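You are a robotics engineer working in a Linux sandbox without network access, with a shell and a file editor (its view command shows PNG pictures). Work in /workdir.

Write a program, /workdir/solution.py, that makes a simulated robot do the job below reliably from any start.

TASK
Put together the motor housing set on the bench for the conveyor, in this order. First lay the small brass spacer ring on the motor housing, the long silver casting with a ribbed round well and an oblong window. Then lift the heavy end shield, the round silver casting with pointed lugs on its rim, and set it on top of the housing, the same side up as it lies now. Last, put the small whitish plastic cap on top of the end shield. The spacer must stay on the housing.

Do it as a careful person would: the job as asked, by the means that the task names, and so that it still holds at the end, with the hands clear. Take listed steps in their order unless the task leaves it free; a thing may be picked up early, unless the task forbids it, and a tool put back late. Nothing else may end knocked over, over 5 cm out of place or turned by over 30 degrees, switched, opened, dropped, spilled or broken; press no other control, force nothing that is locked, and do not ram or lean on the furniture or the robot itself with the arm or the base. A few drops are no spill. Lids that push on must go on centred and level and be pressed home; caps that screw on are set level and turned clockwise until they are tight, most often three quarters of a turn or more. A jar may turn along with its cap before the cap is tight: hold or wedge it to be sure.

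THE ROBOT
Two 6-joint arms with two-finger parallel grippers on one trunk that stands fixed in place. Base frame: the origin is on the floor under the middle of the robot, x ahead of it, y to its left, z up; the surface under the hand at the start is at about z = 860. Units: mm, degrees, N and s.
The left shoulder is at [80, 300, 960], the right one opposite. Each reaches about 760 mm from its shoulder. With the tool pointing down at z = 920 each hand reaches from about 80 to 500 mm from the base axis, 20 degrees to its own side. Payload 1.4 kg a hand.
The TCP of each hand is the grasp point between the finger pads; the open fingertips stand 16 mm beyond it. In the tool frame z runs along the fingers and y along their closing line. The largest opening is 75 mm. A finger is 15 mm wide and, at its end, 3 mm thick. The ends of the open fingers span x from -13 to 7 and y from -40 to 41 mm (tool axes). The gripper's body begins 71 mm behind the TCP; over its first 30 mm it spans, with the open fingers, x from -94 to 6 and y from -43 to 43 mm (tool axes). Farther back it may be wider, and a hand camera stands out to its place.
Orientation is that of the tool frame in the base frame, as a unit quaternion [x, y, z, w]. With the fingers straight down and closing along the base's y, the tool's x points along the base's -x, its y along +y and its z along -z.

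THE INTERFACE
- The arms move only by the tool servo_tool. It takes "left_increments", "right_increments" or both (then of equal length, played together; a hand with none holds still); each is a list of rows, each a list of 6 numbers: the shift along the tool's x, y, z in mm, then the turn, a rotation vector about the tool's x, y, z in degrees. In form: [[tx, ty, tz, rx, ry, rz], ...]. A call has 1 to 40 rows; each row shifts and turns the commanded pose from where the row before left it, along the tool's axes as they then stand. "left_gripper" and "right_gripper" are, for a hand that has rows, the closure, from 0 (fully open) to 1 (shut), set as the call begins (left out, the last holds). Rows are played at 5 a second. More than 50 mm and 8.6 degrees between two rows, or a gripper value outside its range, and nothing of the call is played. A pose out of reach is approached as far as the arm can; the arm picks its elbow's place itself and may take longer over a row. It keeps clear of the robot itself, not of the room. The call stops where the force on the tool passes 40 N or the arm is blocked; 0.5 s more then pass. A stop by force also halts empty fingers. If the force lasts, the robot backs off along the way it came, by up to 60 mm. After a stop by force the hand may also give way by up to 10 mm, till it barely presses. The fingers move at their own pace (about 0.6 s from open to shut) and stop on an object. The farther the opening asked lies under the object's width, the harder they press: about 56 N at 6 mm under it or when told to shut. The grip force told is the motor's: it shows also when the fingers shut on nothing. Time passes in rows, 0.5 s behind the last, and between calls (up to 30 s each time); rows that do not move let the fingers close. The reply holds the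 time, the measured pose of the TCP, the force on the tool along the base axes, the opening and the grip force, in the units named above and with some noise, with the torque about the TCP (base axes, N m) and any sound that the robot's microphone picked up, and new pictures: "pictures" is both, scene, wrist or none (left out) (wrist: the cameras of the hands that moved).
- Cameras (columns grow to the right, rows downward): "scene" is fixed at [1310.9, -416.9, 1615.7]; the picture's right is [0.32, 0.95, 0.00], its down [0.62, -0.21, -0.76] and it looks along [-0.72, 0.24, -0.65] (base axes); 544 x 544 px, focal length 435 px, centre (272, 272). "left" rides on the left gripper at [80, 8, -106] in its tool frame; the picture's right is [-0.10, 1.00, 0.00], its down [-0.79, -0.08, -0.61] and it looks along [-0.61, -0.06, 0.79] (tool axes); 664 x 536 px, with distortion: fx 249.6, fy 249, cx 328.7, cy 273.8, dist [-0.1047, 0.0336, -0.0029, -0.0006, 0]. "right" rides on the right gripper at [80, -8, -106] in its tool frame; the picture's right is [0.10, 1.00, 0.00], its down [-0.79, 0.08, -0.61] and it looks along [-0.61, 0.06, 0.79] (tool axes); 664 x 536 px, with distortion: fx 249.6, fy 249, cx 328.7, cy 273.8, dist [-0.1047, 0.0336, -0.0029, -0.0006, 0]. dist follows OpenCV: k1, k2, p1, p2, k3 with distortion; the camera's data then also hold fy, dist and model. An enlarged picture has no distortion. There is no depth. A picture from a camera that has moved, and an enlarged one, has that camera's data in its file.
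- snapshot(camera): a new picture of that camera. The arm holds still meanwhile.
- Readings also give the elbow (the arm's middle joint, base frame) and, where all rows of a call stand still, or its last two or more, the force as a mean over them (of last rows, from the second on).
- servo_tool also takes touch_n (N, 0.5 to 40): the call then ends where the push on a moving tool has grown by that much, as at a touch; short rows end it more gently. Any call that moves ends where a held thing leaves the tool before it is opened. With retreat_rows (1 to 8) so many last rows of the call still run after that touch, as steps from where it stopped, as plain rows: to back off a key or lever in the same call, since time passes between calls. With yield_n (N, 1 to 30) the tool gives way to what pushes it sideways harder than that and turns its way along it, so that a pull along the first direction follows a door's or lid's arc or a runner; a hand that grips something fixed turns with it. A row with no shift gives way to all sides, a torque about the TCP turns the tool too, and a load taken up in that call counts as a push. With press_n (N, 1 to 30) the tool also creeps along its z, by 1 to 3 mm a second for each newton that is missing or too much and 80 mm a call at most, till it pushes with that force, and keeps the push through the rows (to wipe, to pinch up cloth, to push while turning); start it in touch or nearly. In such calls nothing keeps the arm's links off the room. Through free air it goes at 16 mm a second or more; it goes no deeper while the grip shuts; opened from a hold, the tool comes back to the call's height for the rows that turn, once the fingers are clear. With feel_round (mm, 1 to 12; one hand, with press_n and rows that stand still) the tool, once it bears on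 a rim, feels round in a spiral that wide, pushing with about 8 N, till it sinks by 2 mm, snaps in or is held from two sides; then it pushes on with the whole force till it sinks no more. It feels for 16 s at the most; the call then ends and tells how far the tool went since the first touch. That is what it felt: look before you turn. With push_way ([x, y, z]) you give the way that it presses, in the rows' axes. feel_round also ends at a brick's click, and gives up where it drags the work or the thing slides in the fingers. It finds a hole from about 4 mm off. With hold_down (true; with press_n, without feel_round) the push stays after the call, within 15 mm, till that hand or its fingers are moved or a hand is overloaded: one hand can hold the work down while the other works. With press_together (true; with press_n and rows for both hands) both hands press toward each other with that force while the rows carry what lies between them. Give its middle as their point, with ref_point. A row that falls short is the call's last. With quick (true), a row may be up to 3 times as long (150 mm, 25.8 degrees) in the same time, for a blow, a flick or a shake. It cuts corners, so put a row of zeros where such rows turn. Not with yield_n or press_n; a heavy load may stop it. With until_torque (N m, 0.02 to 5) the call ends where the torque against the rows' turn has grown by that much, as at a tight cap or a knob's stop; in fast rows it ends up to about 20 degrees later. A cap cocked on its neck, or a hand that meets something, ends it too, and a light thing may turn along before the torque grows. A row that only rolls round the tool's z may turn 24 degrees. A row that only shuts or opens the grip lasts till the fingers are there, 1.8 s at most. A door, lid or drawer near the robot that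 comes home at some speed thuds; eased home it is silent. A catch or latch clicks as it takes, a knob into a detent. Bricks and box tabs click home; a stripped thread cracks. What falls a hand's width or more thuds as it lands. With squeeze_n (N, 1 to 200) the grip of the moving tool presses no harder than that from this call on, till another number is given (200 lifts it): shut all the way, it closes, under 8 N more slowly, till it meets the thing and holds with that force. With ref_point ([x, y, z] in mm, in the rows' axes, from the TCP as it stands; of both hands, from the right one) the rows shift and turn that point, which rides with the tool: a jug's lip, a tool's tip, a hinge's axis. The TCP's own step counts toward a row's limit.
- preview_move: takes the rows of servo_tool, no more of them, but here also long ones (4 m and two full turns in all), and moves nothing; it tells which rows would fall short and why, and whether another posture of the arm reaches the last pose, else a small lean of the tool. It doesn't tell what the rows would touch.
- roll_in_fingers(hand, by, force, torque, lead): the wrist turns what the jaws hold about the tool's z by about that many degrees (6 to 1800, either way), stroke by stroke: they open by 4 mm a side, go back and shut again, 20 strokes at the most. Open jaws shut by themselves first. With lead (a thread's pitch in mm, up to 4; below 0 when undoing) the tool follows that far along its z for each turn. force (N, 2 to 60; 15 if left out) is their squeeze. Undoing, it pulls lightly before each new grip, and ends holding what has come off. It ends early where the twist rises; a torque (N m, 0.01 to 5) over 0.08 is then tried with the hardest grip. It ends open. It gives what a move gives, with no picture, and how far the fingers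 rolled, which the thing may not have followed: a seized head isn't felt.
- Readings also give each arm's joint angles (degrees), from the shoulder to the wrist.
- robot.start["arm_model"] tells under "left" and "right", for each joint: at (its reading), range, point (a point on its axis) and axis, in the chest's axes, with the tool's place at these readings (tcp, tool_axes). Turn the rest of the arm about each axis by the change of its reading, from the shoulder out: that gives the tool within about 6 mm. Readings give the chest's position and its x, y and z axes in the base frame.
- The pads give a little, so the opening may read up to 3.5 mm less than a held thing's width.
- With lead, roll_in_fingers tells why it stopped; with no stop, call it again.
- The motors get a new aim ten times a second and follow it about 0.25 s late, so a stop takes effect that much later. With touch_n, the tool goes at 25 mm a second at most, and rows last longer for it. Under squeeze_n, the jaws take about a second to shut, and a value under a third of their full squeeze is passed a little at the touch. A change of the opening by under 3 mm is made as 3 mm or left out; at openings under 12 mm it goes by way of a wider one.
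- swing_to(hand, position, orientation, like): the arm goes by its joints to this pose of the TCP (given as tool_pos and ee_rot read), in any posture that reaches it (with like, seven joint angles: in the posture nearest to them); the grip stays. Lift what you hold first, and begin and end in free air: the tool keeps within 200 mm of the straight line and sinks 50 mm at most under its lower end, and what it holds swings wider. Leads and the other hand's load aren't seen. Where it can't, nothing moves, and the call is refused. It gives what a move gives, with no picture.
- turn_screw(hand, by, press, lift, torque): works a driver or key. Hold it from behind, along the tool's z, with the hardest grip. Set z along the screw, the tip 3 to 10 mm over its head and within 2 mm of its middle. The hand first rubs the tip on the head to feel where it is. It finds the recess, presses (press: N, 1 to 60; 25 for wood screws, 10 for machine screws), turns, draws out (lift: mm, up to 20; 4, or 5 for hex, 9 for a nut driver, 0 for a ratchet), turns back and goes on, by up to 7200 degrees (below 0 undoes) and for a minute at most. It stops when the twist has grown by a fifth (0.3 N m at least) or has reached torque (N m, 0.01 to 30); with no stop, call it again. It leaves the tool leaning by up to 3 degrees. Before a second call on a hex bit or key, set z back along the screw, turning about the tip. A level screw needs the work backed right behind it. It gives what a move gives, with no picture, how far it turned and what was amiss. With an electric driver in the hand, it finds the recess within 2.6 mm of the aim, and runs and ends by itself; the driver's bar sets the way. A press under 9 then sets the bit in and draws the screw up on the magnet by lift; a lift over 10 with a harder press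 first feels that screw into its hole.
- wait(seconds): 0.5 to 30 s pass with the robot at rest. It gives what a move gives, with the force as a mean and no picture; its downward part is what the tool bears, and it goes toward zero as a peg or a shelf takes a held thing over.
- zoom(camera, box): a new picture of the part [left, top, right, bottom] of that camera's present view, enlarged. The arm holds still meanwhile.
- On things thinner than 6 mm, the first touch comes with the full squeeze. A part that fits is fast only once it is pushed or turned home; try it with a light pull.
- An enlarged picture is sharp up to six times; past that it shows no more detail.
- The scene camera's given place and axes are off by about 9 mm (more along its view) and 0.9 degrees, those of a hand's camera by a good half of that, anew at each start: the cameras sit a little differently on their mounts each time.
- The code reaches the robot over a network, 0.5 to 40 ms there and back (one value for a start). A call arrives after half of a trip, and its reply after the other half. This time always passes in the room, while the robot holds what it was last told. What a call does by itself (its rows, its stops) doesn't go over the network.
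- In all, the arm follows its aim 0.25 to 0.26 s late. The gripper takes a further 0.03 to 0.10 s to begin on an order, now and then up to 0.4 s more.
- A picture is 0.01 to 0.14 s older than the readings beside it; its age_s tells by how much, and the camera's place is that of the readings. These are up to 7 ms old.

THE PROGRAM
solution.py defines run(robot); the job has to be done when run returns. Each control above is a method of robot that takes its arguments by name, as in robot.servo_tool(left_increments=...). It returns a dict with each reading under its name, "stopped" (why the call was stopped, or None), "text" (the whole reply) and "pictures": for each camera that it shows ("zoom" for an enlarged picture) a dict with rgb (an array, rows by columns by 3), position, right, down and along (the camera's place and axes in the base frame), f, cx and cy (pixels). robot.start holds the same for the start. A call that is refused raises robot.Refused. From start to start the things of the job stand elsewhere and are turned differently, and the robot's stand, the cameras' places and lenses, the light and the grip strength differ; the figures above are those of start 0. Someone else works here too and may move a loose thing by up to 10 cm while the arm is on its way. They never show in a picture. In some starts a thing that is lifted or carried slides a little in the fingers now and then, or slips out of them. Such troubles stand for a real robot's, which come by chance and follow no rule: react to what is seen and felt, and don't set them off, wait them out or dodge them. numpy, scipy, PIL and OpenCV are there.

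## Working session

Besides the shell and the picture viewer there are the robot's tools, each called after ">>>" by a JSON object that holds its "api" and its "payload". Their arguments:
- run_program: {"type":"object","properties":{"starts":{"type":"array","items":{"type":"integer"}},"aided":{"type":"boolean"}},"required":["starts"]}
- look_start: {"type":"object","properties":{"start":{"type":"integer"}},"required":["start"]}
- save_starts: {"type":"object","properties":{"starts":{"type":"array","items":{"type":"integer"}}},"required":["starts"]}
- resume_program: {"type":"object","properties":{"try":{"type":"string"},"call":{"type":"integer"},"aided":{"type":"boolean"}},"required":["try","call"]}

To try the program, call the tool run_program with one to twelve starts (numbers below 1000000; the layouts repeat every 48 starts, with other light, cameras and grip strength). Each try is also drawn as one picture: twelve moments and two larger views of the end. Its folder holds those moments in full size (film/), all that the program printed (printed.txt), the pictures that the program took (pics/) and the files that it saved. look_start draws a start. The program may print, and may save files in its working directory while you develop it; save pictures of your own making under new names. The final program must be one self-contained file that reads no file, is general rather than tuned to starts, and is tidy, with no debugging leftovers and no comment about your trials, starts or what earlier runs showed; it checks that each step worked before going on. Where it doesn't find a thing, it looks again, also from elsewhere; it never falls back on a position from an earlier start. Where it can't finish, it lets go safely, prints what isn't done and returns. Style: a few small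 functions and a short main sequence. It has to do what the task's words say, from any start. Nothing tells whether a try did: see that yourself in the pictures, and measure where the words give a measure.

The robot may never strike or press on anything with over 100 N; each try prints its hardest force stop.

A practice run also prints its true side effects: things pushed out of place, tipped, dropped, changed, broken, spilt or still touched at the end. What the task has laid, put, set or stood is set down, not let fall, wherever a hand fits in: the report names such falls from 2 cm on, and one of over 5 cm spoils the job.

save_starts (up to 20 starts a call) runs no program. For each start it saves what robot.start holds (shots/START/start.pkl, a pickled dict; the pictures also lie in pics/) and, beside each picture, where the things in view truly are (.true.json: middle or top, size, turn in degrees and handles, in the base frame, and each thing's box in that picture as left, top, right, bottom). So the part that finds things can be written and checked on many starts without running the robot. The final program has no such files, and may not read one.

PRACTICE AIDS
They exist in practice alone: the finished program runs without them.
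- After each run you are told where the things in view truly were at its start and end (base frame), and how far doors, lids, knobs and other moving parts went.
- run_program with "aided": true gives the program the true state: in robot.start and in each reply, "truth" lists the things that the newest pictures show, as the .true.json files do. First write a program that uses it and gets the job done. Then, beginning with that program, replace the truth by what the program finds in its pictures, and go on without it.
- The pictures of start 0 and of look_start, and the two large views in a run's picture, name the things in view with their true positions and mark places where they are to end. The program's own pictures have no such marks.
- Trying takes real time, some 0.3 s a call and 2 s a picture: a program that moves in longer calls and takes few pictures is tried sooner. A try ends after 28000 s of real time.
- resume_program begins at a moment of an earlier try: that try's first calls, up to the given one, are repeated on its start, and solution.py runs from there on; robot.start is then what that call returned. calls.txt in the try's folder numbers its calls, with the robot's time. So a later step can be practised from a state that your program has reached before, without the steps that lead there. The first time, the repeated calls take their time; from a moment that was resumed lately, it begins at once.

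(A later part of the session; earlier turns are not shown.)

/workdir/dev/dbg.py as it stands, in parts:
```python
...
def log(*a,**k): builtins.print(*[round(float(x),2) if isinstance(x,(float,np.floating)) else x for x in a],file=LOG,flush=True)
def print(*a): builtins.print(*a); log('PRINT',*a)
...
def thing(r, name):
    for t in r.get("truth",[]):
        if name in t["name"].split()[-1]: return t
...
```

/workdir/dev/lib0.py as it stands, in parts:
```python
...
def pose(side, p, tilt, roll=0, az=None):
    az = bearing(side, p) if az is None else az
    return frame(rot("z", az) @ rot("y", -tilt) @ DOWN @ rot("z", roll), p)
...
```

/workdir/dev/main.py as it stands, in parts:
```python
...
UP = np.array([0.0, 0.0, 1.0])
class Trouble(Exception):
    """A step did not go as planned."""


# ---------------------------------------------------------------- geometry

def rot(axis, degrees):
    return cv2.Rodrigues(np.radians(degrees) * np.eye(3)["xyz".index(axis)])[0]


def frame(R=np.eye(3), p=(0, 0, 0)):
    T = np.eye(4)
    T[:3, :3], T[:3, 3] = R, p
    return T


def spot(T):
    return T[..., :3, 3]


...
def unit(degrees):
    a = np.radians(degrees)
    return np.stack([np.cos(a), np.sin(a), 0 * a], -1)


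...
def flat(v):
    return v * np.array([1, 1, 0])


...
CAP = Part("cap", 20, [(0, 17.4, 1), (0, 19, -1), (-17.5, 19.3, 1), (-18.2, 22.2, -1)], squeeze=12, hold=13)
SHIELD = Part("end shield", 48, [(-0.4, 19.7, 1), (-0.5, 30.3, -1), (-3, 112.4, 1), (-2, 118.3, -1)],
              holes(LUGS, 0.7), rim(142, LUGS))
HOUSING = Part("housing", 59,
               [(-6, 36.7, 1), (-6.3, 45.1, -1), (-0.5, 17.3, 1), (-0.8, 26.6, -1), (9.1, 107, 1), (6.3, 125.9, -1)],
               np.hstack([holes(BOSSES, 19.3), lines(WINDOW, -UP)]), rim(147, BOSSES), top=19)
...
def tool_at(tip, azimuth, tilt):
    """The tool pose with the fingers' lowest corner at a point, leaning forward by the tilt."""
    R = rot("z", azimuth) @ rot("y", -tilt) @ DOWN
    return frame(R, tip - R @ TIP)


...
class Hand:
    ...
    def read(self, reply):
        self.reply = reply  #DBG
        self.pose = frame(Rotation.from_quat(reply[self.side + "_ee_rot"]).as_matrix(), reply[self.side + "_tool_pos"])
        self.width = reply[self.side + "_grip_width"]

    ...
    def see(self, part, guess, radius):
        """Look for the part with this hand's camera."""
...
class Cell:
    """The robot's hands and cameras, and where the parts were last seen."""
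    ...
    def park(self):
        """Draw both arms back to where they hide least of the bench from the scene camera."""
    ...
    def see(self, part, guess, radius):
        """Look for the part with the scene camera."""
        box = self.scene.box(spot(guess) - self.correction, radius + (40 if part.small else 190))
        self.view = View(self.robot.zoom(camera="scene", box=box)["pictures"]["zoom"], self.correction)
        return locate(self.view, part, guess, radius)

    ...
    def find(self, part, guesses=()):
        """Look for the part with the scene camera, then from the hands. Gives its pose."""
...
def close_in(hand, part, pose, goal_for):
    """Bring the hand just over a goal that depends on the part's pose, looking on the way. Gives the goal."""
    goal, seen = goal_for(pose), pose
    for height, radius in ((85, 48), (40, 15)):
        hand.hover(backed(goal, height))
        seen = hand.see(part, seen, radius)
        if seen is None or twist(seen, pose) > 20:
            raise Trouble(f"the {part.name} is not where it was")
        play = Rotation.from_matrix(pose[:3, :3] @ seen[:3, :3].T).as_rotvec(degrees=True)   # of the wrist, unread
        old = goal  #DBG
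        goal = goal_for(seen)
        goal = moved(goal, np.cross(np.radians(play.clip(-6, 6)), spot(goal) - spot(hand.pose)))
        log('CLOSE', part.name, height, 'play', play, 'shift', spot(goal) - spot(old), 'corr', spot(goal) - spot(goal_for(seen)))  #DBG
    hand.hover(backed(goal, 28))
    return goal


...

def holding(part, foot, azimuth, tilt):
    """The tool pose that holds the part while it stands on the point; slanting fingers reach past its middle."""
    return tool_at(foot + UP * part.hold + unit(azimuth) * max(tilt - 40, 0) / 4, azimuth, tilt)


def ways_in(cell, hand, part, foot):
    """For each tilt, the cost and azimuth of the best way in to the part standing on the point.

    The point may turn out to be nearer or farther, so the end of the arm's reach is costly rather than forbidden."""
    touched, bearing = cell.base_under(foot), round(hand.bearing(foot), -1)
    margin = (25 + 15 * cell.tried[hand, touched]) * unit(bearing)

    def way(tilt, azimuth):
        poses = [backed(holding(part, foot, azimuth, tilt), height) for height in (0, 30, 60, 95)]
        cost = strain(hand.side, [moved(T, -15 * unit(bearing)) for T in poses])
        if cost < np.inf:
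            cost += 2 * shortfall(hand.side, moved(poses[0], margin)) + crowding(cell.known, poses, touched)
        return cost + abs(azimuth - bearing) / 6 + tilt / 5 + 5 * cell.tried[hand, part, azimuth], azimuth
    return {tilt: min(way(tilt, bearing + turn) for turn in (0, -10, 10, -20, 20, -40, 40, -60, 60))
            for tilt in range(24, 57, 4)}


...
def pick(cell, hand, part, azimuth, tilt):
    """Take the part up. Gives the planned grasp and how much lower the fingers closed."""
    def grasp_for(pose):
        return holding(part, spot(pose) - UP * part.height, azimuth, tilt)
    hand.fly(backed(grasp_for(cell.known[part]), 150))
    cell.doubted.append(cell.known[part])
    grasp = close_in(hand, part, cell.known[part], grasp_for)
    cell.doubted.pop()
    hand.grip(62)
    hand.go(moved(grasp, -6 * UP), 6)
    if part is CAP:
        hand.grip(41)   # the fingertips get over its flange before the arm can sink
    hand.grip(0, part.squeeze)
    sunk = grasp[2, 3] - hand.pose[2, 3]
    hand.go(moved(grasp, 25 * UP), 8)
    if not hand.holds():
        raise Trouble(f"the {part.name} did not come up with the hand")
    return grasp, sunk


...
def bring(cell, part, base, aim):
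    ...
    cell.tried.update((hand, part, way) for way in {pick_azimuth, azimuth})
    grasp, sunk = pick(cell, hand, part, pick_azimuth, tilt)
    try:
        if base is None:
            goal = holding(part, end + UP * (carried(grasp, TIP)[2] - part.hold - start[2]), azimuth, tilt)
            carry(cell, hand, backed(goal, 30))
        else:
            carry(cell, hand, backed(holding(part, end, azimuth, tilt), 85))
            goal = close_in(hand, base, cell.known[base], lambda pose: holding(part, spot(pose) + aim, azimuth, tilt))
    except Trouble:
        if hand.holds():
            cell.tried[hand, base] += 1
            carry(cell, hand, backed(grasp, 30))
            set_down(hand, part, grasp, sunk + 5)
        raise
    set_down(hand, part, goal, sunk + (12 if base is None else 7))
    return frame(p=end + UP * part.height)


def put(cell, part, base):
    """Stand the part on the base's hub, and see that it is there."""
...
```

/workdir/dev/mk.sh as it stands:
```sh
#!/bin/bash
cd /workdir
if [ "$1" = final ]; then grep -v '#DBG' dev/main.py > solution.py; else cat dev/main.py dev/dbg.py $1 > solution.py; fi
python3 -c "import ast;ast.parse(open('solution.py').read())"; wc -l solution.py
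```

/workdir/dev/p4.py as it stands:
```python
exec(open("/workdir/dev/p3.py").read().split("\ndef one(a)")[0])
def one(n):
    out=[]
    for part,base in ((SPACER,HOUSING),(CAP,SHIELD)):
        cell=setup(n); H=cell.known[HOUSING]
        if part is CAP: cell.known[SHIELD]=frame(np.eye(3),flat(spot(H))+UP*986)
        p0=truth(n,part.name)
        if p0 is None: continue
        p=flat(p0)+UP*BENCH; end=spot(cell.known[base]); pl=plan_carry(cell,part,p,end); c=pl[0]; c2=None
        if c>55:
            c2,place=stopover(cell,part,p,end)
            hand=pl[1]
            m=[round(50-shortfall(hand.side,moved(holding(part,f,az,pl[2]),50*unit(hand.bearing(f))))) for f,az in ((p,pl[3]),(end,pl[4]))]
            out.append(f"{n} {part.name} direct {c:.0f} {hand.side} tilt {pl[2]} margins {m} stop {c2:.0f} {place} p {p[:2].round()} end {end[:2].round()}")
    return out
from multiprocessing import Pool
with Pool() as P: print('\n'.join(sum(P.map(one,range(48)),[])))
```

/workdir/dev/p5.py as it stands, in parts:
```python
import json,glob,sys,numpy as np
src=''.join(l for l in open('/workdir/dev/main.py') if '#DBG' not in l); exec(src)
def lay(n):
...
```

View /workdir/dev/v.png

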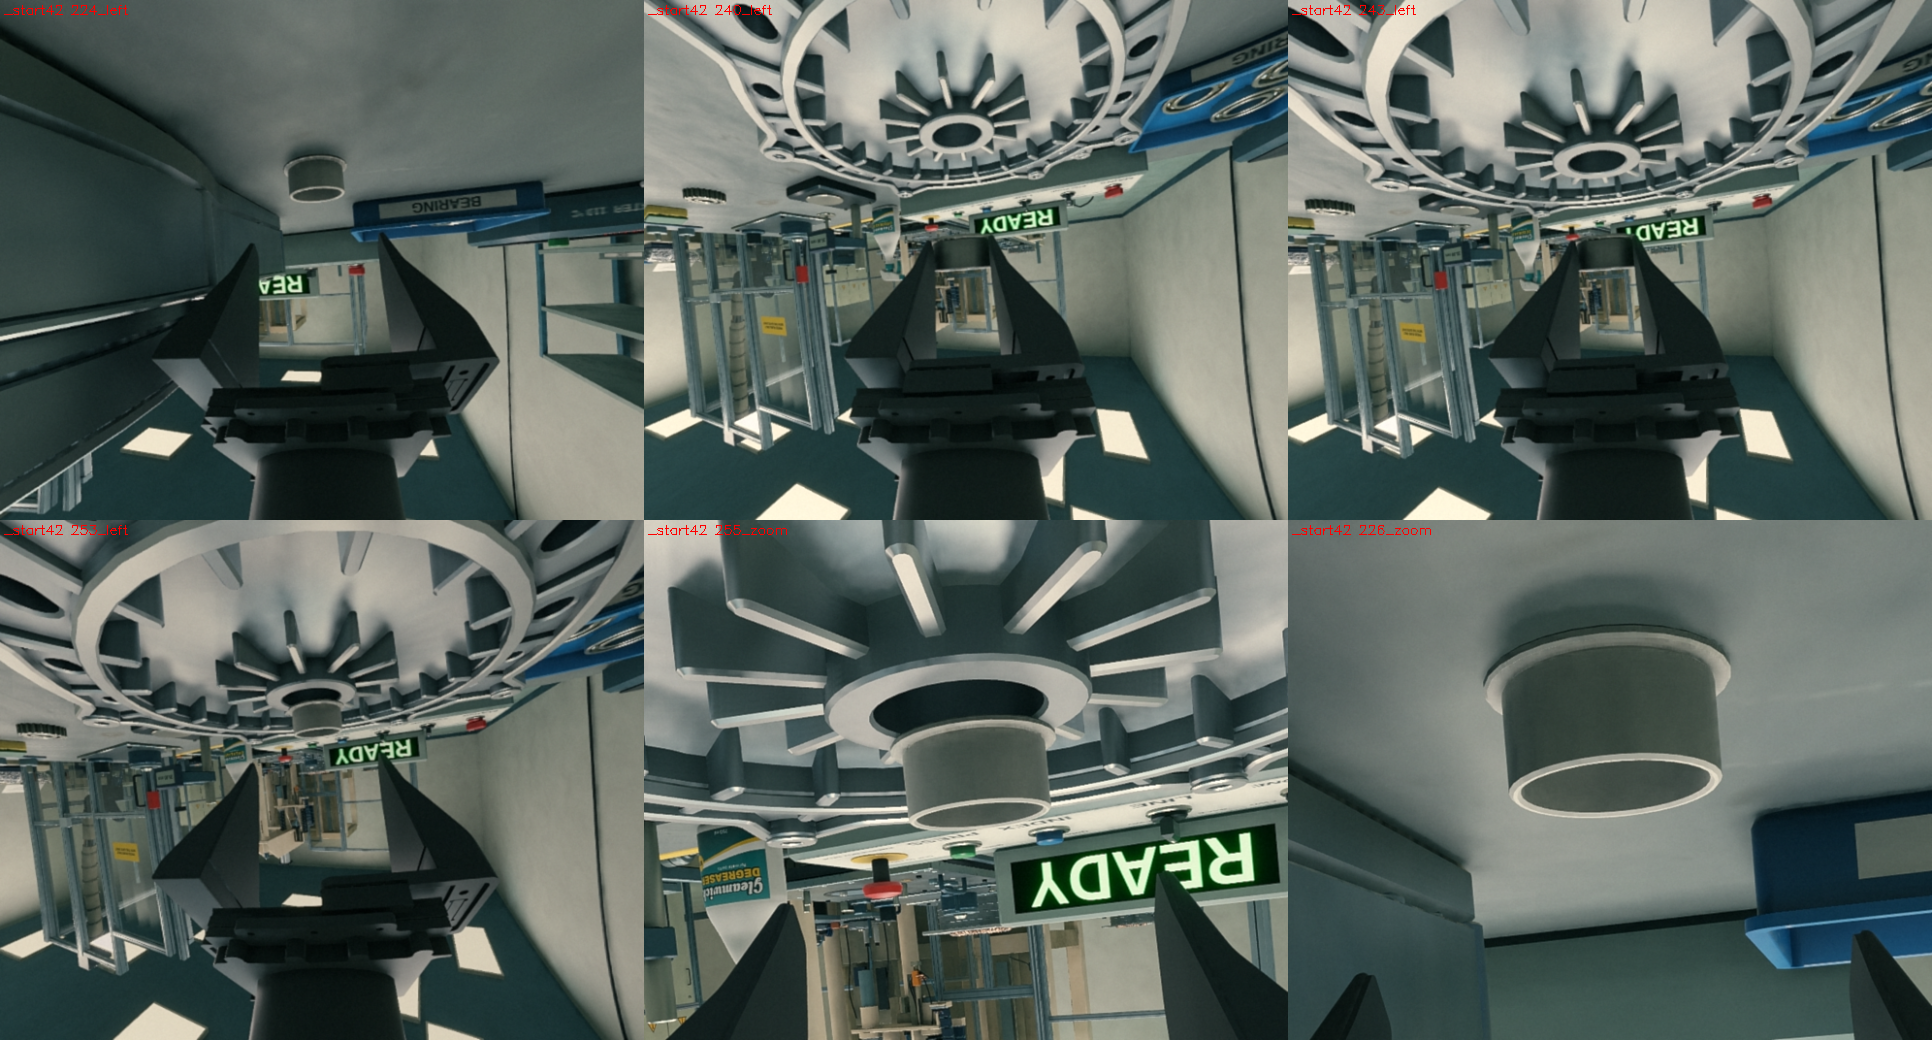

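```bash
cd /workdir; for d in runs/04*_start{42,90,138} runs/050_start{90,138,186,234}; do [ -f $d/log.txt ] || continue; echo "== $d"; awk '/PLAN cap/{p=1} p' $d/log.txt | grep -v "LOC\|VIA\|stopover\|OFF" | awk '/PLAN cap/{n++} n<=1' | sed -e 's/ ff \[[^]]*\]//' -e 's/ rot \[[^]]*\]//' | cut -c1-170 | grep -v "1037\|end shield" | sed -n '1p;5,14p'; grep "TRUTH" $d/log.txt | tail -1 | cut -c1-90; done 2>/dev/null
```

```text
== runs/040_start42
PLAN cap 77.99 left 56 -10.53 -2.17 [759.5 306.5 860. ] [663.7 105.9 986. ]
  t=295.6 l  goal [691.7 318.5 971.8] err [ 0.8  0.8 -2.4] lag 7 dq [ 0.2 -1.6  1.9 -0.6  0.4 -0.2] F [14.2, 1.5, 2.6] w 75.0 g 0.0 
  t=296.4 l  goal [691.7 318.5 971.8] err [-0.7  0.2 -3.3] lag 8 dq [ 0.2 -1.6  1.5  0.   0.3 -0.3] F [4.9, 0.8, -0.6] w 75.0 g 0.0 
CLOSE cap 85 play [0.1 3.7 0. ] shift [ 1.3  8.6 11.7] corr [-4.3  0.1 -4.2]
  t=300.1 l  goal [724.  321.6 938.4] err [0.6 0.8 5.1] lag 10 dq [ 0.2 -0.4  2.2 -0.9 -0.  -0.1] F [-16.6, -1.4, -2.1] w 75.0 g 0.1 
  t=300.8 l  goal [724.  321.6 938.4] err [ 1.9 -2.6  4.3] lag 13 dq [ 0.3 -0.8  3.3 -1.4  0.   0. ] F [13.2, 0.6, 2.8] w 75.0 g 0.1 
  t=301.6 l  goal [724.  321.6 938.4] err [ 0.3  1.1 -0.5] lag 7 dq [ 0.3 -1.4  3.3 -1.5  0.3  0.1] F [3.2, -0.5, -0.1] w 75.0 g 0.1 
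CLOSE cap 40 play [-0.1  2.2  0. ] shift [0.3 2.4 2.1] corr [-1.4 -0.1 -1.1]
  t=304.9 l  goal [732.6 322.5 928.6] err [ 0.6 -0.6  2.5] lag 13 dq [ 0.3 -0.3  2.4 -0.6  0.   0.1] F [-15.2, -1.4, -1.8] w 75.0 g 0.0 
  t=305.6 l  goal [732.6 322.5 928.6] err [1.1 0.1 1. ] lag 14 dq [ 0.3 -1.   3.8 -1.3  0.2  0.1] F [2.9, 0.6, 0.7] w 75.0 g 0.0 
  t=308.0 l grip goal [732.7 322.3 928.6] err [0. 0. 0.] lag 13 dq [ 0.3 -0.9  3.5 -1.5  0.2 -0. ] F [-8.4, 0.0, -1.0] w 62.0 g 0.1 
   TRUTH [('cap', [666.0, 112.0, 996.0], 84.0, 0), ('shield', [662.0, 117.0, 962.0], -20.0
== runs/048_start42
PLAN cap 100.84 left 56 -10.5 -2.03 [760.3 306.1 860. ] [666.4 103.3 986. ]
  t=366.5 l  goal [692.5 318.1 971.8] err [-0.   0.6 -3.2] lag 5 dq [-0.1 -0.7  0.6 -0.5  0.3  0.1] F [6.1, 0.3, 1.2] w 75.0 g 0.1 
  t=367.2 l  goal [692.5 318.1 971.8] err [-0.2  0.2 -2.9] lag 11 dq [-0.1 -1.  -0.  -0.1 -0.   0.3] F [6.9, 0.0, 0.5] w 75.0 g 0.0 
CLOSE cap 85 play [ 0.   3.7 -0. ] shift [ 1.3  8.  11.4] corr [-4.3  0.  -4.2]
  t=370.9 l  goal [724.8 320.5 938.2] err [-0.1 -0.1  2.2] lag 5 dq [-0.1  1.1 -1.5  1.3  0.   0.2] F [-3.5, -0.1, -0.3] w 75.0 g 0.1 
  t=371.6 l  goal [724.8 320.5 938.2] err [0.7 0.3 2.6] lag 7 dq [-0.1  0.7 -0.3  0.4  0.2 -0. ] F [-12.3, -1.3, -2.5] w 75.0 g 0.1 
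  t=372.4 l  goal [724.8 320.5 938.2] err [0.9 0.2 2.9] lag 7 dq [-0.1  0.1  1.  -0.6  0.1 -0.3] F [2.9, -0.6, 1.4] w 75.0 g 0.0 
  t=373.1 l  goal [724.8 320.5 938.2] err [-1.   0.5 -5. ] lag 9 dq [-0.2 -0.8  0.2 -0.2  0.2 -0.2] F [13.6, 0.8, 0.5] w 75.0 g 0.0 
CLOSE cap 40 play [-0.2  2.2  0. ] shift [-0.5  1.6  2.5] corr [-1.2 -0.1 -1.1]
  t=376.6 l  goal [732.6 320.7 928.7] err [ 1.4 -1.3  4.8] lag 9 dq [-0.1  0.4  0.6 -0.   0.3  0.1] F [4.0, -0.2, 1.6] w 75.0 g 0.0 
  t=377.3 l  goal [732.6 320.7 928.7] err [-0.3  1.3 -0.8] lag 6 dq [-0.1  0.   0.9 -0.6  0.3  0.2] F [3.0, -0.2, 1.1] w 75.0 g 0.1 
   TRUTH [('cap', [784.0, 310.0, 870.0], 111.0, 0), ('shield', [665.0, 114.0, 962.0], -30.
== runs/049_start42
== runs/048_start90
PLAN cap 101.1 left 56 -10.35 -2.23 [759.3 304.3 860. ] [665.7 105.9 986. ]
  t=339.6 l  goal [691.5 316.2 971.8] err [-0.   0.3 -4.3] lag 6 dq [ 0.  -0.2 -0.7  0.4  0.3 -0.3] F [12.5, 1.8, 1.9] w 74.9 g 0.1 
  t=340.4 l  goal [691.5 316.2 971.8] err [-0.4 -0.3 -1.6] lag 10 dq [ 0.1 -0.4 -1.   0.5  0.  -0.4] F [-9.3, 0.4, -3.2] w 74.9 g 0.0 
CLOSE cap 85 play [0.8 3.8 0. ] shift [ 1.9  8.7 11.4] corr [-4.5  0.9 -4.4]
  t=344.4 l  goal [724.5 319.5 938.1] err [0.4 1.1 3.6] lag 8 dq [ 0.2  1.1 -0.7  0.5 -0.1 -0.1] F [4.5, 0.5, 1.2] w 74.9 g 0.2 
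  t=345.1 l  goal [724.5 319.5 938.1] err [ 1.8  1.2 -1.6] lag 10 dq [-0.   1.  -0.7  1.3 -0.1  0.3] F [7.5, 0.7, 3.6] w 74.9 g 0.1 
  t=345.8 l  goal [724.5 319.5 938.1] err [-1.6  0.5 -1.1] lag 3 dq [-0.1  1.  -1.6  1.  -0.2  0.2] F [-12.2, 0.4, -2.4] w 74.9 g 0.0 
  t=346.7 l  goal [724.5 319.5 938.1] err [1.5 0.8 1.6] lag 6 dq [-0.1  0.5  0.2 -0.3 -0.1 -0.2] F [9.6, 1.3, 2.0] w 74.9 g 0.0 
CLOSE cap 40 play [ 0.6  2.5 -0. ] shift [0.1 0.4 2.3] corr [-1.7  0.4 -1.3]
  t=350.0 l  goal [732.9 318.4 928.4] err [-1.5  2.4  7.5] lag 14 dq [-0.3  2.4 -2.4  1.3 -0.1  0.1] F [-10.1, 0.7, 0.1] w 74.9 g 0.0 
  t=350.7 l  goal [732.9 318.4 928.4] err [0.9 2.9 6.4] lag 18 dq [-0.4  2.4 -2.1  1.8 -0.6  0.5] F [-9.9, 2.1, 1.3] w 74.9 g 0.0 
   TRUTH [('cap', [790.0, 312.0, 870.0], 172.0, 0), ('shield', [662.0, 110.0, 962.0], -16.
== runs/050_start90
PLAN cap 109.81 left 56 -10.32 -2.08 [758.6 303.9 860. ] [666.2 104.  986. ]
  t=336.3 l  goal [727.9 319.5 937.4] err [0.6 1.  1.5] lag 7 dq [-0.1  1.4 -1.5  0.2  0.  -0.5] F [-16.2, -2.1, -2.8] w 74.5 g 0.0 
CLOSE cap 40 play [ 0.6  2.7 -0. ] shift [-0.   3.9  3.2] corr [-1.8  0.4 -1.4]
  t=339.8 l  goal [736.1 322.  928.5] err [-0.6  0.6 -1.7] lag 5 dq [-0.2  1.8 -2.6  0.9  0.1 -0.2] F [-9.5, -0.5, -1.3] w 74.5 g 0.1 
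  t=342.1 l grip goal [735.1 322.4 927.8] err [0. 0. 0.] lag 6 dq [-0.1  1.9 -2.5  0.7  0.  -0.2] F [-9.7, -0.4, -1.3] w 61.6 g 0.1 
  t=344.1 l  goal [755.4 318.6 894.5] err [1.6 2.1 6.3] lag 14 dq [-0.6  3.2 -4.9  3.3  0.3 -0.3] F [-12.3, -0.5, 0.8] w 61.6 g 0.0 
  t=346.4 l grip goal [755.9 318.7 891.3] err [0. 0. 0.] lag 6 dq [-0.4  2.5 -4.9  3.1 -0.1 -0.3] F [8.7, 1.0, 2.4] w 40.7 g 0.0 
  t=349.0 l grip goal [753.5 317.8 892.2] err [0. 0. 0.] lag 6 dq [-0.4  3.  -5.4  2.6  0.1 -0.4] F [-8.6, 0.3, 0.3] w 36.0 g 7.5 
  t=350.5 l  goal [755.4 318.6 925.5] err [-7.2 -1.6  5.5] lag 4 dq [-0.1  0.4 -0.8 -0.1 -0.5 -0.2] F [-7.7, -0.2, -0.7] w 36.0 g 7.7 
  t=352.5 l  goal [648.2 367.  993. ] err [ 0.6 -1.  -1.2] lag 8 dq [ 0.1 -0.6  0.8 -2.2 -0.3 -0. ] F [5.0, 0.8, 0.9] w 36.0 g 8.2 
  t=355.8 l  goal [ 605.2  126.2 1098.8] err [ 1.  -1.1 -1.2] lag 5 dq [-0.2  1.5 -2.2  0.8 -0.1 -0.2] F [-0.5, 0.5, 0.3] w 36.0 g 7.7 
   TRUTH [('cap', [707.0, 103.0, 995.0], 111.0, 11), ('shield', [671.0, 113.0, 962.0], -17
== runs/050_start138
PLAN cap 120.98 left 56 -10.7 -2.66 [763.4 308.7 860. ] [669.8 109.5 986. ]
  t=480.9 l  goal [731.4 323.2 941. ] err [-2.4  2.1 -2.7] lag 5 dq [ 0.4  1.3 -1.8  0.7 -0.9  0.7] F [-16.0, -2.4, -1.4] w 74.7 g 0.0 
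  t=481.6 l  goal [731.4 323.2 941. ] err [1.7 0.2 3.2] lag 7 dq [ 0.2  1.1 -0.9  0.6 -0.7  0.5] F [-13.0, -1.3, -2.4] w 74.7 g 0.0 
  t=482.3 l  goal [731.4 323.2 941. ] err [-1.3 -0.7 -4.5] lag 3 dq [ 0.2  0.5 -0.6  0.6 -0.5  0.2] F [13.7, 0.9, 1.9] w 74.7 g 0.0 
  t=483.1 l  goal [731.4 323.2 941. ] err [ 3.2  1.5 12.1] lag 2 dq [ 0.1 -0.2  0.7 -0.2 -0.4  0.1] F [12.4, 0.5, 1.8] w 74.7 g 0.1 
PRINT Trying again: the arm did not get to its place.
  t=485.0 l  goal [ 660.9  337.6 1060. ] err [-0.1  0.4 -0.7] lag 5 dq [ 0.7 -0.6  0.5  0.1 -1.3  0.8] F [3.6, 0.0, 0.0] w 74.7 g 0.0 
  t=491.6 l  goal [ 100.8  531.5 1166.8] err [-5.7 -5.4  3. ] lag 4 dq [-1.   0.2 -0.2 -0.5  0.6 -0.5] F [0.1, -0.8, -6.8] w 74.7 g 0.1 
   TRUTH [('cap', [806.0, 343.0, 870.0], 91.0, 0), ('shield', [670.0, 119.0, 962.0], -21.0, 0), ('housing', [713.0, 120.0, 899.0], -179.0, 0)]
  t=501.0 l  goal [ 367.9   83.6 1107.4] err [ 0.6 -8.  -3.9] lag 2 dq [ 0.3  0.2 -0.1  0.4 -0.2  0.7] F [-4.1, 3.8, -5.6] w 74.7 g 0.1 
  t=509.8 l  goal [ 100.8  531.5 1166.8] err [-3.7 -7.3 -0.2] lag 6 dq [-1.   1.  -1.2 -0.2  0.6 -0.3] F [2.0, 2.2, 3.7] w 74.7 g 0.1 
   TRUTH [('cap', [806.0, 343.0, 870.0], 91.0, 0), ('shield', [670.0, 119.0, 962.0], -21.0
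== runs/050_start186
PLAN cap 128.37 left 56 -10.14 -2.1 [764.1 301.8 860. ] [670.5 102.8 986. ]
  t=484.1 l  goal [700.3 313.  972.8] err [ 0.3  1.4 -3.5] lag 11 dq [ 0.3 -1.9  1.8 -0.9 -0.4  0.1] F [-0.2, -0.9, -1.3] w 75.0 g 0.1 
CLOSE cap 85 play [-0.3  2.9  0. ] shift [-2.  10.7 13.5] corr [-3.4 -0.3 -3.1]
  t=487.9 l  goal [729.3 318.3 941.2] err [0.6 1.1 5.2] lag 9 dq [ 0.5 -0.4  1.6 -0.5 -0.3  0.5] F [-14.1, -1.5, -2.6] w 75.0 g 0.1 
  t=488.6 l  goal [729.3 318.3 941.2] err [ 1.7 -0.2  2.7] lag 12 dq [ 0.4 -0.6  2.8 -1.1 -0.2  0.7] F [1.1, 0.3, 1.7] w 75.0 g 0.1 
  t=489.4 l  goal [729.3 318.3 941.2] err [1.4 0.6 1.1] lag 6 dq [ 0.5 -1.5  2.9 -0.9 -0.7  0.4] F [6.4, -0.3, 0.5] w 75.0 g 0.0 
CLOSE cap 40 play [ 0.2  2.8 -0. ] shift [-0.5  2.9  1.1] corr [-1.9  0.1 -1.4]
  t=492.9 l  goal [737.  319.8 930.3] err [-2.4  1.7  4.7] lag 11 dq [ 0.4  0.5  0.9 -0.4 -0.4  0.1] F [-18.3, -1.2, -2.6] w 75.0 g 0.2 
  t=493.7 l  goal [737.  319.8 930.3] err [0.9 0.1 3.1] lag 12 dq [ 0.3  0.3  1.2 -0.2 -0.6  0.1] F [3.3, 0.7, 3.5] w 75.0 g 0.0 
  t=494.4 l  goal [737.  319.8 930.3] err [0.5 0.6 2.4] lag 13 dq [ 0.4  0.1  1.7 -0.4 -0.9  0.3] F [-10.0, -0.6, -0.8] w 75.0 g 0.1 
  t=495.2 l  goal [737.  319.8 930.3] err [ 0.6  2.4 -4.5] lag 11 dq [ 0.1 -0.1  1.6 -0.1 -0.6  0.2] F [-6.6, 0.3, 0.9] w 75.0 g 0.1 
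   TRUTH [('cap', [787.0, 311.0, 870.0], 74.0, 0), ('shield', [669.0, 116.0, 962.0], -16.0
== runs/050_start234
PLAN cap 124.95 left 56 -10.62 -2.49 [761.9 307.6 860. ] [672.4 106.8 986. ]
CLOSE cap 40 play [-0.2  1.9  0. ] shift [0.  1.3 2. ] corr [-1.2 -0.1 -0.9]
  t=447.5 l  goal [738.4 318.4 929.6] err [-0.6  0.7 -2.6] lag 7 dq [-0.7  0.3 -0.5  0.8  0.6 -0. ] F [-13.9, 0.0, -2.1] w 75.0 g 0.2 
  t=448.5 l  goal [738.4 318.4 929.6] err [1.1 1.4 3.5] lag 10 dq [-0.7 -0.4  1.9 -0.7  0.6 -0.2] F [8.8, 0.4, 1.0] w 75.0 g 0.0 
  t=449.2 l  goal [738.4 318.4 929.6] err [ 0.1  0.5 -4.3] lag 12 dq [-0.6 -1.3  0.6  0.1  0.3 -0.4] F [16.9, 1.5, 1.6] w 75.0 g 0.1 
  t=449.9 l  goal [738.4 318.4 929.6] err [ 0.4 -1.  12. ] lag 8 dq [-0.6 -0.3  1.  -0.1  0.2 -0.3] F [-12.3, -2.0, 0.1] w 75.0 g 0.1 
PRINT Trying again: the arm did not get to its place.
  t=452.1 l  goal [ 657.3  332.2 1060. ] err [-0.8  1.9 -5.4] lag 10 dq [-0.3 -1.   0.   0.8 -0.1 -0.1] F [10.1, 0.9, 3.3] w 75.0 g 0.0 
  t=458.4 l  goal [ 100.8  531.5 1166.8] err [ 0.4  0.5 -2.8] lag 7 dq [ 0.2 -0.7 -0.7  0.9  0.1 -0.1] F [-0.7, 1.8, 0.5] w 75.0 g 0.0 
  t=474.6 l  goal [ 478.6  304.5 1107.4] err [-0.9  0.6 -1.9] lag 4 dq [-0.6  0.5 -0.9  0.8  0.1 -0.4] F [1.5, 0.2, 1.1] w 75.0 g 0.1 
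  t=484.1 l  goal [ 100.8  531.5 1166.8] err [-0.2 -1.1  1.7] lag 5 dq [ 0.  -0.3 -0.7  0.8  0.1  0.2] F [-2.0, 0.2, -2.5] w 75.0 g 0.1 
   TRUTH [('cap', [760.0, 315.0, 870.0], 104.0, 0), ('shield', [668.0, 115.0, 962.0], -25.
```

```bash
cd /workdir; cat > dev/g4.py <<'E'
import glob,re,sys,numpy as np
vec=lambda s:np.array(s.split(),float)
rows=[]
for d in sorted(sum((glob.glob(f'/workdir/runs/{r}_start*') for r in sys.argv[1:]),[])):
    try: L=open(d+'/log.txt').read().split('\n')
    except: continue
    cur=None
    for l in L:
        m=re.match(r'PLAN (cap|spacer) (\S+) (\w+) (\d+) (\S+) (\S+) \[(.*?)\] \[(.*?)\]',l)
        if m:
            p=vec(m[7]); sh=np.array([60,300 if m[3]=='left' else -300]); v=p[:2]-sh
            cur=dict(d=d[-12:],part=m[1],tilt=int(m[4]),az=np.arctan2(v[1],v[0])+np.radians(float(m[5])),r=np.hypot(*v),pl=[],side=m[3])
        m=re.match(r'CLOSE (cap|spacer) (\d+) play \[(.*?)\]',l)
        if m and cur:
            w=vec(m[3]); cur['pl'].append((w@[-np.sin(cur['az']),np.cos(cur['az']),0], w@[np.cos(cur['az']),np.sin(cur['az']),0]))
            if len(cur['pl'])==2: rows.append(cur); cur=None
for r in sorted(rows,key=lambda r:r['r']):
    if r['r']>600: print(r['d'],r['part'],r['side'],r['tilt'],round(r['r']),np.round(r['pl'],1).ravel())
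a=np.array([np.ravel(r['pl']) for r in rows if r['tilt']>=44]); print(len(a),a.mean(0).round(1),a.std(0).round(1),np.percentile(a[:,0],[0,5,25,50,75,95,100]).round(1))
E
python3 dev/g4.py 040 041 042 048 050
```

```text
/048_start75 cap left 40 601 [-0.2 -3.7 -0.3 -3.4]
/042_start65 cap left 52 602 [ 2.5 -3.9  1.  -4.1]
/048_start79 cap left 40 603 [ 4.2 -6.6  4.5 -6.8]
/041_start58 cap left 48 607 [ 0.7 -0.3 -1.2 -0.1]
/050_start87 spacer right 44 618 [ 5.  -0.8 -1.8  1.5]
/042_start70 cap left 56 620 [-0.8 -2.6 -0.4 -2.5]
/042_start67 cap left 52 620 [-1.9 -0.8 -2.2 -1.1]
050_start138 spacer left 48 624 [-3.5  2.2  1.6  2.5]
/040_start11 cap left 48 626 [ 0.4 -0.4 -0.4 -0.4]
048_start110 spacer left 48 629 [-5.8  2.7 -1.1  2.6]
050_start108 spacer right 44 629 [-1.4 -4.2 -7.  -0.7]
/048_start79 cap right 48 632 [4.9 0.6 4.1 0.6]
/040_start46 cap left 48 636 [-0.   0.9 -0.5  1.2]
/041_start60 spacer right 44 638 [-0.  -3.6 -1.4 -2.6]
/042_start64 cap left 52 638 [-4.6  2.4 -4.9  2.6]
/042_start70 spacer right 44 639 [ 1.9 -2.7 -4.4 -1.2]
/040_start42 cap left 56 649 [3.5 0.3 2.9 0.2]
/050_start87 cap left 48 650 [-1.5 -0.7 -2.5 -0.8]
/041_start57 cap right 52 651 [ 1.   0.9 -0.2  0.8]
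/041_start51 cap left 56 653 [3.  0.9 2.8 0.6]
s/040_start2 spacer right 48 665 [-1.7 -1.2 -3.  -0.2]
/050_start87 cap right 52 666 [ 1.4 -1.1  1.9 -1.2]
/040_start44 spacer right 48 674 [ 0.8  0.8 -4.   1.9]
048_start102 cap left 52 677 [-0.1  1.  -1.5  1. ]
/041_start54 cap left 52 677 [-0.2  0.6 -0.6  0.9]
/042_start63 cap right 56 693 [ 1.4 -2.9  2.6 -2.8]
/042_start36 cap left 56 698 [1.5 3.  2.  3.1]
/048_start36 cap left 56 698 [1.3 3.  2.1 3.1]
/050_start90 cap left 56 699 [ 4.2 -0.1  2.8  0.1]
/040_start36 cap left 56 699 [1.2 3.  0.9 3. ]
/048_start84 cap left 56 699 [0.4 2.7 0.1 2.8]
/048_start90 cap left 56 699 [3.9 0.1 2.6 0.2]
/040_start42 cap left 56 700 [ 3.7 -0.5  2.1 -0.5]
/050_start42 cap left 56 700 [ 3.8 -0.5  3.1 -0.2]
/048_start42 cap left 56 700 [ 3.6 -0.6  2.1 -0.6]
050_start234 cap left 56 702 [ 3.  -0.7  1.8 -0.5]
050_start177 cap left 56 702 [-0.1  0.4 -1.7  0.9]
050_start180 cap left 56 702 [0.8 2.2 1.2 2.3]
050_start129 cap left 56 703 [0.6 1.1 0.2 1.2]
050_start132 cap left 56 703 [1.1 2.8 1.  3. ]
050_start186 cap left 56 704 [ 2.8 -0.8  2.8 -0.3]
/048_start81 cap left 56 705 [0.1 0.7 0.2 0.7]
108 [ 0.7  0.2 -0.4  0.4] [2.2 2.1 2.6 2. ] [-6.2 -3.6 -0.2  0.7  2.2  3.8  5. ]
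```

```bash
cd /workdir; python3 - <<'E'
s=open('dev/main.py').read()
def rep(a,b):
    global s
    assert s.count(a)==1,(s.count(a),a); s=s.replace(a,b)
rep('''    """A step did not go as planned."""
''','''    """A step did not go as planned."""


class Unseen(Trouble):
    """A hand's camera did not find a part at its place."""
''')
rep('''raise Trouble(f"the {part.name} is not where it was")''','''raise Unseen(f"the {part.name} is not where it was")''')
rep('''    cell.doubted.append(cell.known[part])
    grasp = close_in(hand, part, cell.known[part], grasp_for)
    cell.doubted.pop()
''','''    try:
        grasp = close_in(hand, part, cell.known[part], grasp_for)
    except Unseen:
        cell.doubted.append(cell.known[part])
        raise
''')
rep('''def holding(part, foot, azimuth, tilt):
    """The tool pose that holds the part while it stands on the point; slanting fingers reach past its middle."""
    return tool_at(foot + UP * part.hold + unit(azimuth) * max(tilt - 40, 0) / 4, azimuth, tilt)
''','''def holding(part, foot, azimuth, tilt, up=UP):
    """The tool pose that holds the part while it stands on the point; slanting fingers reach past its middle.

    `up` is the vertical as the hand's camera sees it, which tells how far the wrist droops."""
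    droop = np.clip(-np.degrees(up @ unit(azimuth)), -5, 5)
    return tool_at(foot + UP * part.hold + unit(azimuth) * np.clip(tilt / 4 - 10, 0, 4), azimuth, tilt + droop)
''')
rep("return holding(part, spot(pose) - UP * part.height, azimuth, tilt)","return holding(part, spot(pose) - UP * part.height, azimuth, tilt, pose[:3, 2])")
rep("""            goal = close_in(hand, base, cell.known[base], lambda pose: holding(part, spot(pose) + aim, azimuth, tilt))
""","""            goal = close_in(hand, base, cell.known[base],
                            lambda pose: holding(part, spot(pose) + aim, azimuth, tilt, pose[:3, 2]))
""")
rep("for tilt in range(24, 57, 4)}","for tilt in range(24, 61, 4)}")
open('dev/main.py','w').write(s)
E
cat dev/e15.py; for n in 42 90 186 234; do echo $n; grep -m1 correction runs/050_start$n/log.txt; grep -B8 -m1 "PLAN cap" runs/050_start$n/log.txt | cut -c1-150 | grep -v TRUTH; done; python3 dev/p4.py | grep cap
```

```text
def run(robot):
    hand = Hand(robot, 'left')
    def look(tag):
        r = robot.snapshot(camera='scene')
        t = thing(r, 'cap'); print(tag, t and (t['centre'], t['tilt']), 'w', hand.width, spot(hand.pose), 'tilt', 180-lean(hand.pose))
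        v = View(r['pictures']['scene'], np.zeros(3))
        robot.zoom(camera='scene', box=v.box(np.array([740,315,880.]), 90))
        hand.picture([230,160,430,322])
    look('start')
    hand.grip(46)
    look('46')
    hand.grip(0, 12)
    look('shut')
42
correction [  2.4 -26.1 -21.8]
 LOC 33 end shield from [ 713.  775. 1682.] at [660.7  96.9 977.6] d [-0.6 -8.1 -8.4] lean 0.19 yaw -15.95 score 0.77 hub 0.83 [0.81, 0.25, 0.25, 0.26
 LOC 34 cap from [ 713.  775. 1682.] at [761.3 291.9 856.2] d [  1.4 -13.9 -23.8] lean 0.64 yaw 0.0 score 0.71 hub 0.91 [0.71, 0.22, 0.05, 0.05, 0.06,
OFF cap [  98.6  200.9 -106. ]
  t=278.2 l  goal [ 367.6   80.5 1107.4] err [-1.2 -1.  -2.1] rot [-0.1  0.3 -0.5] ff [0. 0. 0.] lag 2 dq [-0.2  1.2 -1.6  1.1  0.2 -0.2] F [-4.5, 4.1
  t=283.8 l  goal [ 295.1  300.  1166.8] err [-2.3  2.2  3.1] rot [ 0.1 -0.1  1. ] ff [0. 0. 0.] lag 3 dq [-0.1 -0.1 -0.4  0.1  0.   0. ] F [-1.0, -1.
stopover 163.7 [480.  30. 860.] direct 111.07
PLAN cap 111.07 left 56 -10.48 -2.03 [759.9 305.9 860. ] [661.3 105.  986. ]
90
correction [  0.   -1.  -13.4]
 LOC 36 end shield from [1232.  461. 1678.] at [655.8  97.5 973.4] d [-10.3  -6.5 -12.6] lean 0.54 yaw -16.74 score 0.76 hub 0.8 [0.78, 0.19, 0.19, 0.
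 LOC 37 cap from [1232.  461. 1678.] at [743.9 299.  855.1] d [-14.7  -4.9 -24.9] lean 0.93 yaw 0.0 score 0.7 hub 0.9 [0.7, 0.24, 0.07, 0.09, 0.07, 0.
OFF cap [  92.4  199.9 -106. ]
  t=315.9 l  goal [ 371.4   72.5 1107.4] err [-2.8  0.5 -1.8] rot [-0.6  0.6  0.1] ff [0. 0. 0.] lag 4 dq [-0.2  0.9 -1.   0.1  0.2 -0.1] F [-4.4, 3.4
  t=321.7 l  goal [ 295.1  300.  1166.8] err [-0.5  4.6  4.1] rot [ 1.  -0.4  0.4] ff [0. 0. 0.] lag 3 dq [-0.3 -0.9  0.8 -0.7 -0.1 -0.5] F [-1.4, 1.0
stopover 162.44 [480. -30. 860.] direct 109.81
PLAN cap 109.81 left 56 -10.32 -2.08 [758.6 303.9 860. ] [666.2 104.  986. ]
186
correction [-3.2 -5.7  3.3]
 LOC 44 end shield from [  98.  562. 1791.] at [678.2  96.6 975.2] d [  7.7  -6.2 -10.8] lean 0.76 yaw -15.24 score 0.78 hub 0.8 [0.78, 0.18, 0.17, 0.
 LOC 45 cap from [  98.  562. 1791.] at [780.8 295.3 857.3] d [ 16.6  -6.5 -22.7] lean 1.1 yaw 0.01 score 0.69 hub 0.86 [0.69, 0.25, 0.05, 0.05, 0.06,
OFF cap [  93.6  199.  -106. ]
  t=459.0 l  goal [ 367.6   80.5 1107.4] err [ 3.7 -1.2 -3.8] rot [ 0.2  0.4 -0.5] ff [0. 0. 0.] lag 2 dq [-0.   0.1 -0.3  0.6 -0.1  0.2] F [-6.4, 4.7
  t=468.1 l  goal [ 100.8  531.5 1096.8] err [ 0.7 -4.9 -0.7] rot [ 0.2 -0.3  0.3] ff [0. 0. 0.] lag 4 dq [ 0.9  0.5 -0.4  0.4 -0.3  0.7] F [0.5, 1.7,
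stopover 181.0 [480. -30. 860.] direct 128.37
PLAN cap 128.37 left 56 -10.14 -2.1 [764.1 301.8 860. ] [670.5 102.8 986. ]
234
correction [21.8 -2.5 -9.8]
 LOC 44 end shield from [ 132.  513. 1819.] at [680.9 100.3 972.8] d [  8.5  -6.3 -13.2] lean 0.81 yaw -24.5 score 0.76 hub 0.83 [0.78, 0.27, 0.27, 0.
 LOC 45 cap from [ 132.  513. 1819.] at [782.6 300.9 849.3] d [ 20.6  -6.7 -30.7] lean 0.83 yaw 0.0 score 0.66 hub 0.8 [0.66, 0.21, 0.04, -0.05, 0.02,
OFF cap [  89.5  200.8 -106. ]
  t=417.9 l  goal [ 366.5   89.6 1107.4] err [-4.   2.4 -2.9] rot [ 0.3 -0.1  0.1] ff [0. 0. 0.] lag 6 dq [-0.5  2.2 -3.4  1.8  0.3 -0.4] F [-2.7, 2.7
  t=426.5 l  goal [ 100.8  531.5 1166.8] err [1.  0.5 4.7] rot [ 0.2 -0.4 -0.4] ff [0. 0. 0.] lag 5 dq [-0.4 -0.3 -0.7  0.6  0.5 -0.4] F [-1.4, -0.8, 
stopover 177.58 [480.  30. 860.] direct 124.95
PLAN cap 124.95 left 56 -10.62 -2.49 [761.9 307.6 860. ] [672.4 106.8 986. ]
2 cap direct 136 left tilt 56 margins [50, -4] stop 34 [510. 150. 860.] p [646. 262.] end [ 600. -100.]
3 cap direct 82 left tilt 56 margins [50, 15] stop 39 [450. 180. 860.] p [702. 200.] end [600. -65.]
5 cap direct 73 left tilt 56 margins [50, 18] stop 30 [480. 120. 860.] p [614. 157.] end [ 532. -144.]
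6 cap direct 111 left tilt 56 margins [27, 5] stop 71 [450. 150. 860.] p [711. 110.] end [ 562. -134.]
7 cap direct inf left tilt 24 margins [5, -237] stop 44 [570. 120. 860.] p [611. 190.] end [ 651. -145.]
9 cap direct 89 right tilt 52 margins [28, 50] stop 34 [450.  90. 860.] p [609.  49.] end [ 533. -173.]
12 cap direct 100 left tilt 56 margins [50, 8] stop 30 [450. 180. 860.] p [609. 300.] end [600. -77.]
14 cap direct 64 left tilt 56 margins [50, 22] stop 87 [450. 120. 860.] p [610. 269.] end [665.  77.]
15 cap direct 121 right tilt 56 margins [-2, 50] stop 29 [390.  30. 860.] p [586. 174.] end [ 567. -156.]
20 cap direct 65 left tilt 56 margins [50, 21] stop 86 [450. 120. 860.] p [599. 230.] end [644.  27.]
22 cap direct 111 right tilt 56 margins [5, 50] stop 45 [450. 120. 860.] p [602.  59.] end [ 600. -135.]
24 cap direct 68 left tilt 56 margins [50, 20] stop 81 [450.   0. 860.] p [602. 497.] end [680. 118.]
27 cap direct inf left tilt 24 margins [-51, -195] stop 67 [510. 150. 860.] p [652. 263.] end [653. -70.]
29 cap direct 118 right tilt 56 margins [-1, 34] stop 69 [420.  30. 860.] p [635. 111.] end [ 669. -138.]
31 cap direct 109 left tilt 56 margins [50, 5] stop 35 [450.  90. 860.] p [658. 246.] end [ 586. -103.]
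33 cap direct 76 left tilt 56 margins [14, 35] stop 129 [480. 240. 860.] p [748. 233.] end [623.  16.]
35 cap direct 203 right tilt 60 margins [-6, 50] stop 50 [480.  60. 860.] p [680.  80.] end [ 629. -188.]
36 cap direct 111 left tilt 56 margins [3, 26] stop 163 [480.  30. 860.] p [763. 319.] end [667.  98.]
37 cap direct inf left tilt 24 margins [-131, -224] stop 71 [480.  60. 860.] p [716. 135.] end [ 600. -193.]
39 cap direct 166 left tilt 60 margins [50, 9] stop 55 [480. 180. 860.] p [716. 257.] end [620. -79.]
42 cap direct 120 left tilt 56 margins [3, 30] stop 172 [480.  30. 860.] p [760. 315.] end [669. 118.]
44 cap direct inf left tilt 24 margins [-64, -215] stop 35 [510. 120. 860.] p [655. 215.] end [ 627. -139.]
```

```bash
cd /workdir; cat > dev/e17.py <<'E'
def resumed(robot):
    robot.start['pictures']={c: robot.snapshot(camera=c)['pictures'][c] for c in ('scene','left','right')}
    cell=Cell(robot); cell.edge=290
    return cell
def run(robot):
    cell=resumed(robot)
    r=robot.snapshot(camera='scene')
    h,s,c=(thing(r,n) for n in ('housing','shield','cap'))
    cell.known[HOUSING]=frame(rot('z',h['yaw']),flat(np.array(h['centre']))+43*unit(h['yaw'])+UP*919)
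    guess=frame(rot('z',s['yaw']),flat(np.array(s['centre']))+rot('z',s['yaw'])@[3,-3,0]+UP*986)
    cell.correction=spot(guess)-spot(cell.see(SHIELD,guess,45))
    cell.find(SHIELD,[guess]); cell.known[CAP]=frame(p=np.array(c['centre'])+10*UP)
    try: put(cell,CAP,SHIELD); print('Done.')
    except Trouble as t: print('Not done',t)
    cell.park()
E
dev/mk.sh dev/e17.py; grep -n " 27[0-9]\.[0-9] s" runs/050_start42/calls.txt
```

```text
1053 solution.py
177:177 271.2 s servo_tool
178:178 271.2 s zoom
179:179 272.1 s snapshot
180:180 272.1 s zoom
181:181 273.0 s zoom
182:182 273.5 s snapshot
183:183 278.2 s servo_tool
184:184 279.2 s wait
185:185 279.2 s snapshot
```

>>> {"api": "resume_program", "payload": {"try": "050_start42", "call": 179, "aided": true}}

```text
start 42: the program ran to its end; ended at 445 s after 122 calls; force stops 0; side effects: none; picture: runs/053_start42/film.png
truly, at the start (base frame, mm): twelve millimetre brass spacer middle [464.0, 333.0, 866.0], turned -145.0 degrees; motor housing middle [712.0, 120.0, 899.0], turned -178.0 degrees; end shield middle [563.0, -281.0, 884.0], turned 28.0 degrees; blanking cap middle [760.0, 315.0, 870.0], turned 104.0 degrees
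truly, at the end (base frame, mm): motor housing middle [712.0, 120.0, 899.0], turned -179.0 degrees; end shield middle [659.0, 116.0, 962.0], turned -17.0 degrees; blanking cap middle [649.0, 114.0, 996.0], turned 85.0 degrees
truly, parts that move: gauge plunger slides from 0 (shut) to 35 (open) mm: -0 at the start, -0 to -0 on the way, -0 at the end; heater start button slides from 0 (shut) to 4 (open) mm: -0 at the start, -0 to -0 on the way, -0 at the end; mains switch turns from -45 (shut) to 45 (open) degrees: 45 at the start, 45 to 45 on the way, 45 at the end; end zone switch turns from -45 (shut) to 45 (open) degrees: 0 at the start, 0 to 0 on the way, 0 at the end
Done.
```

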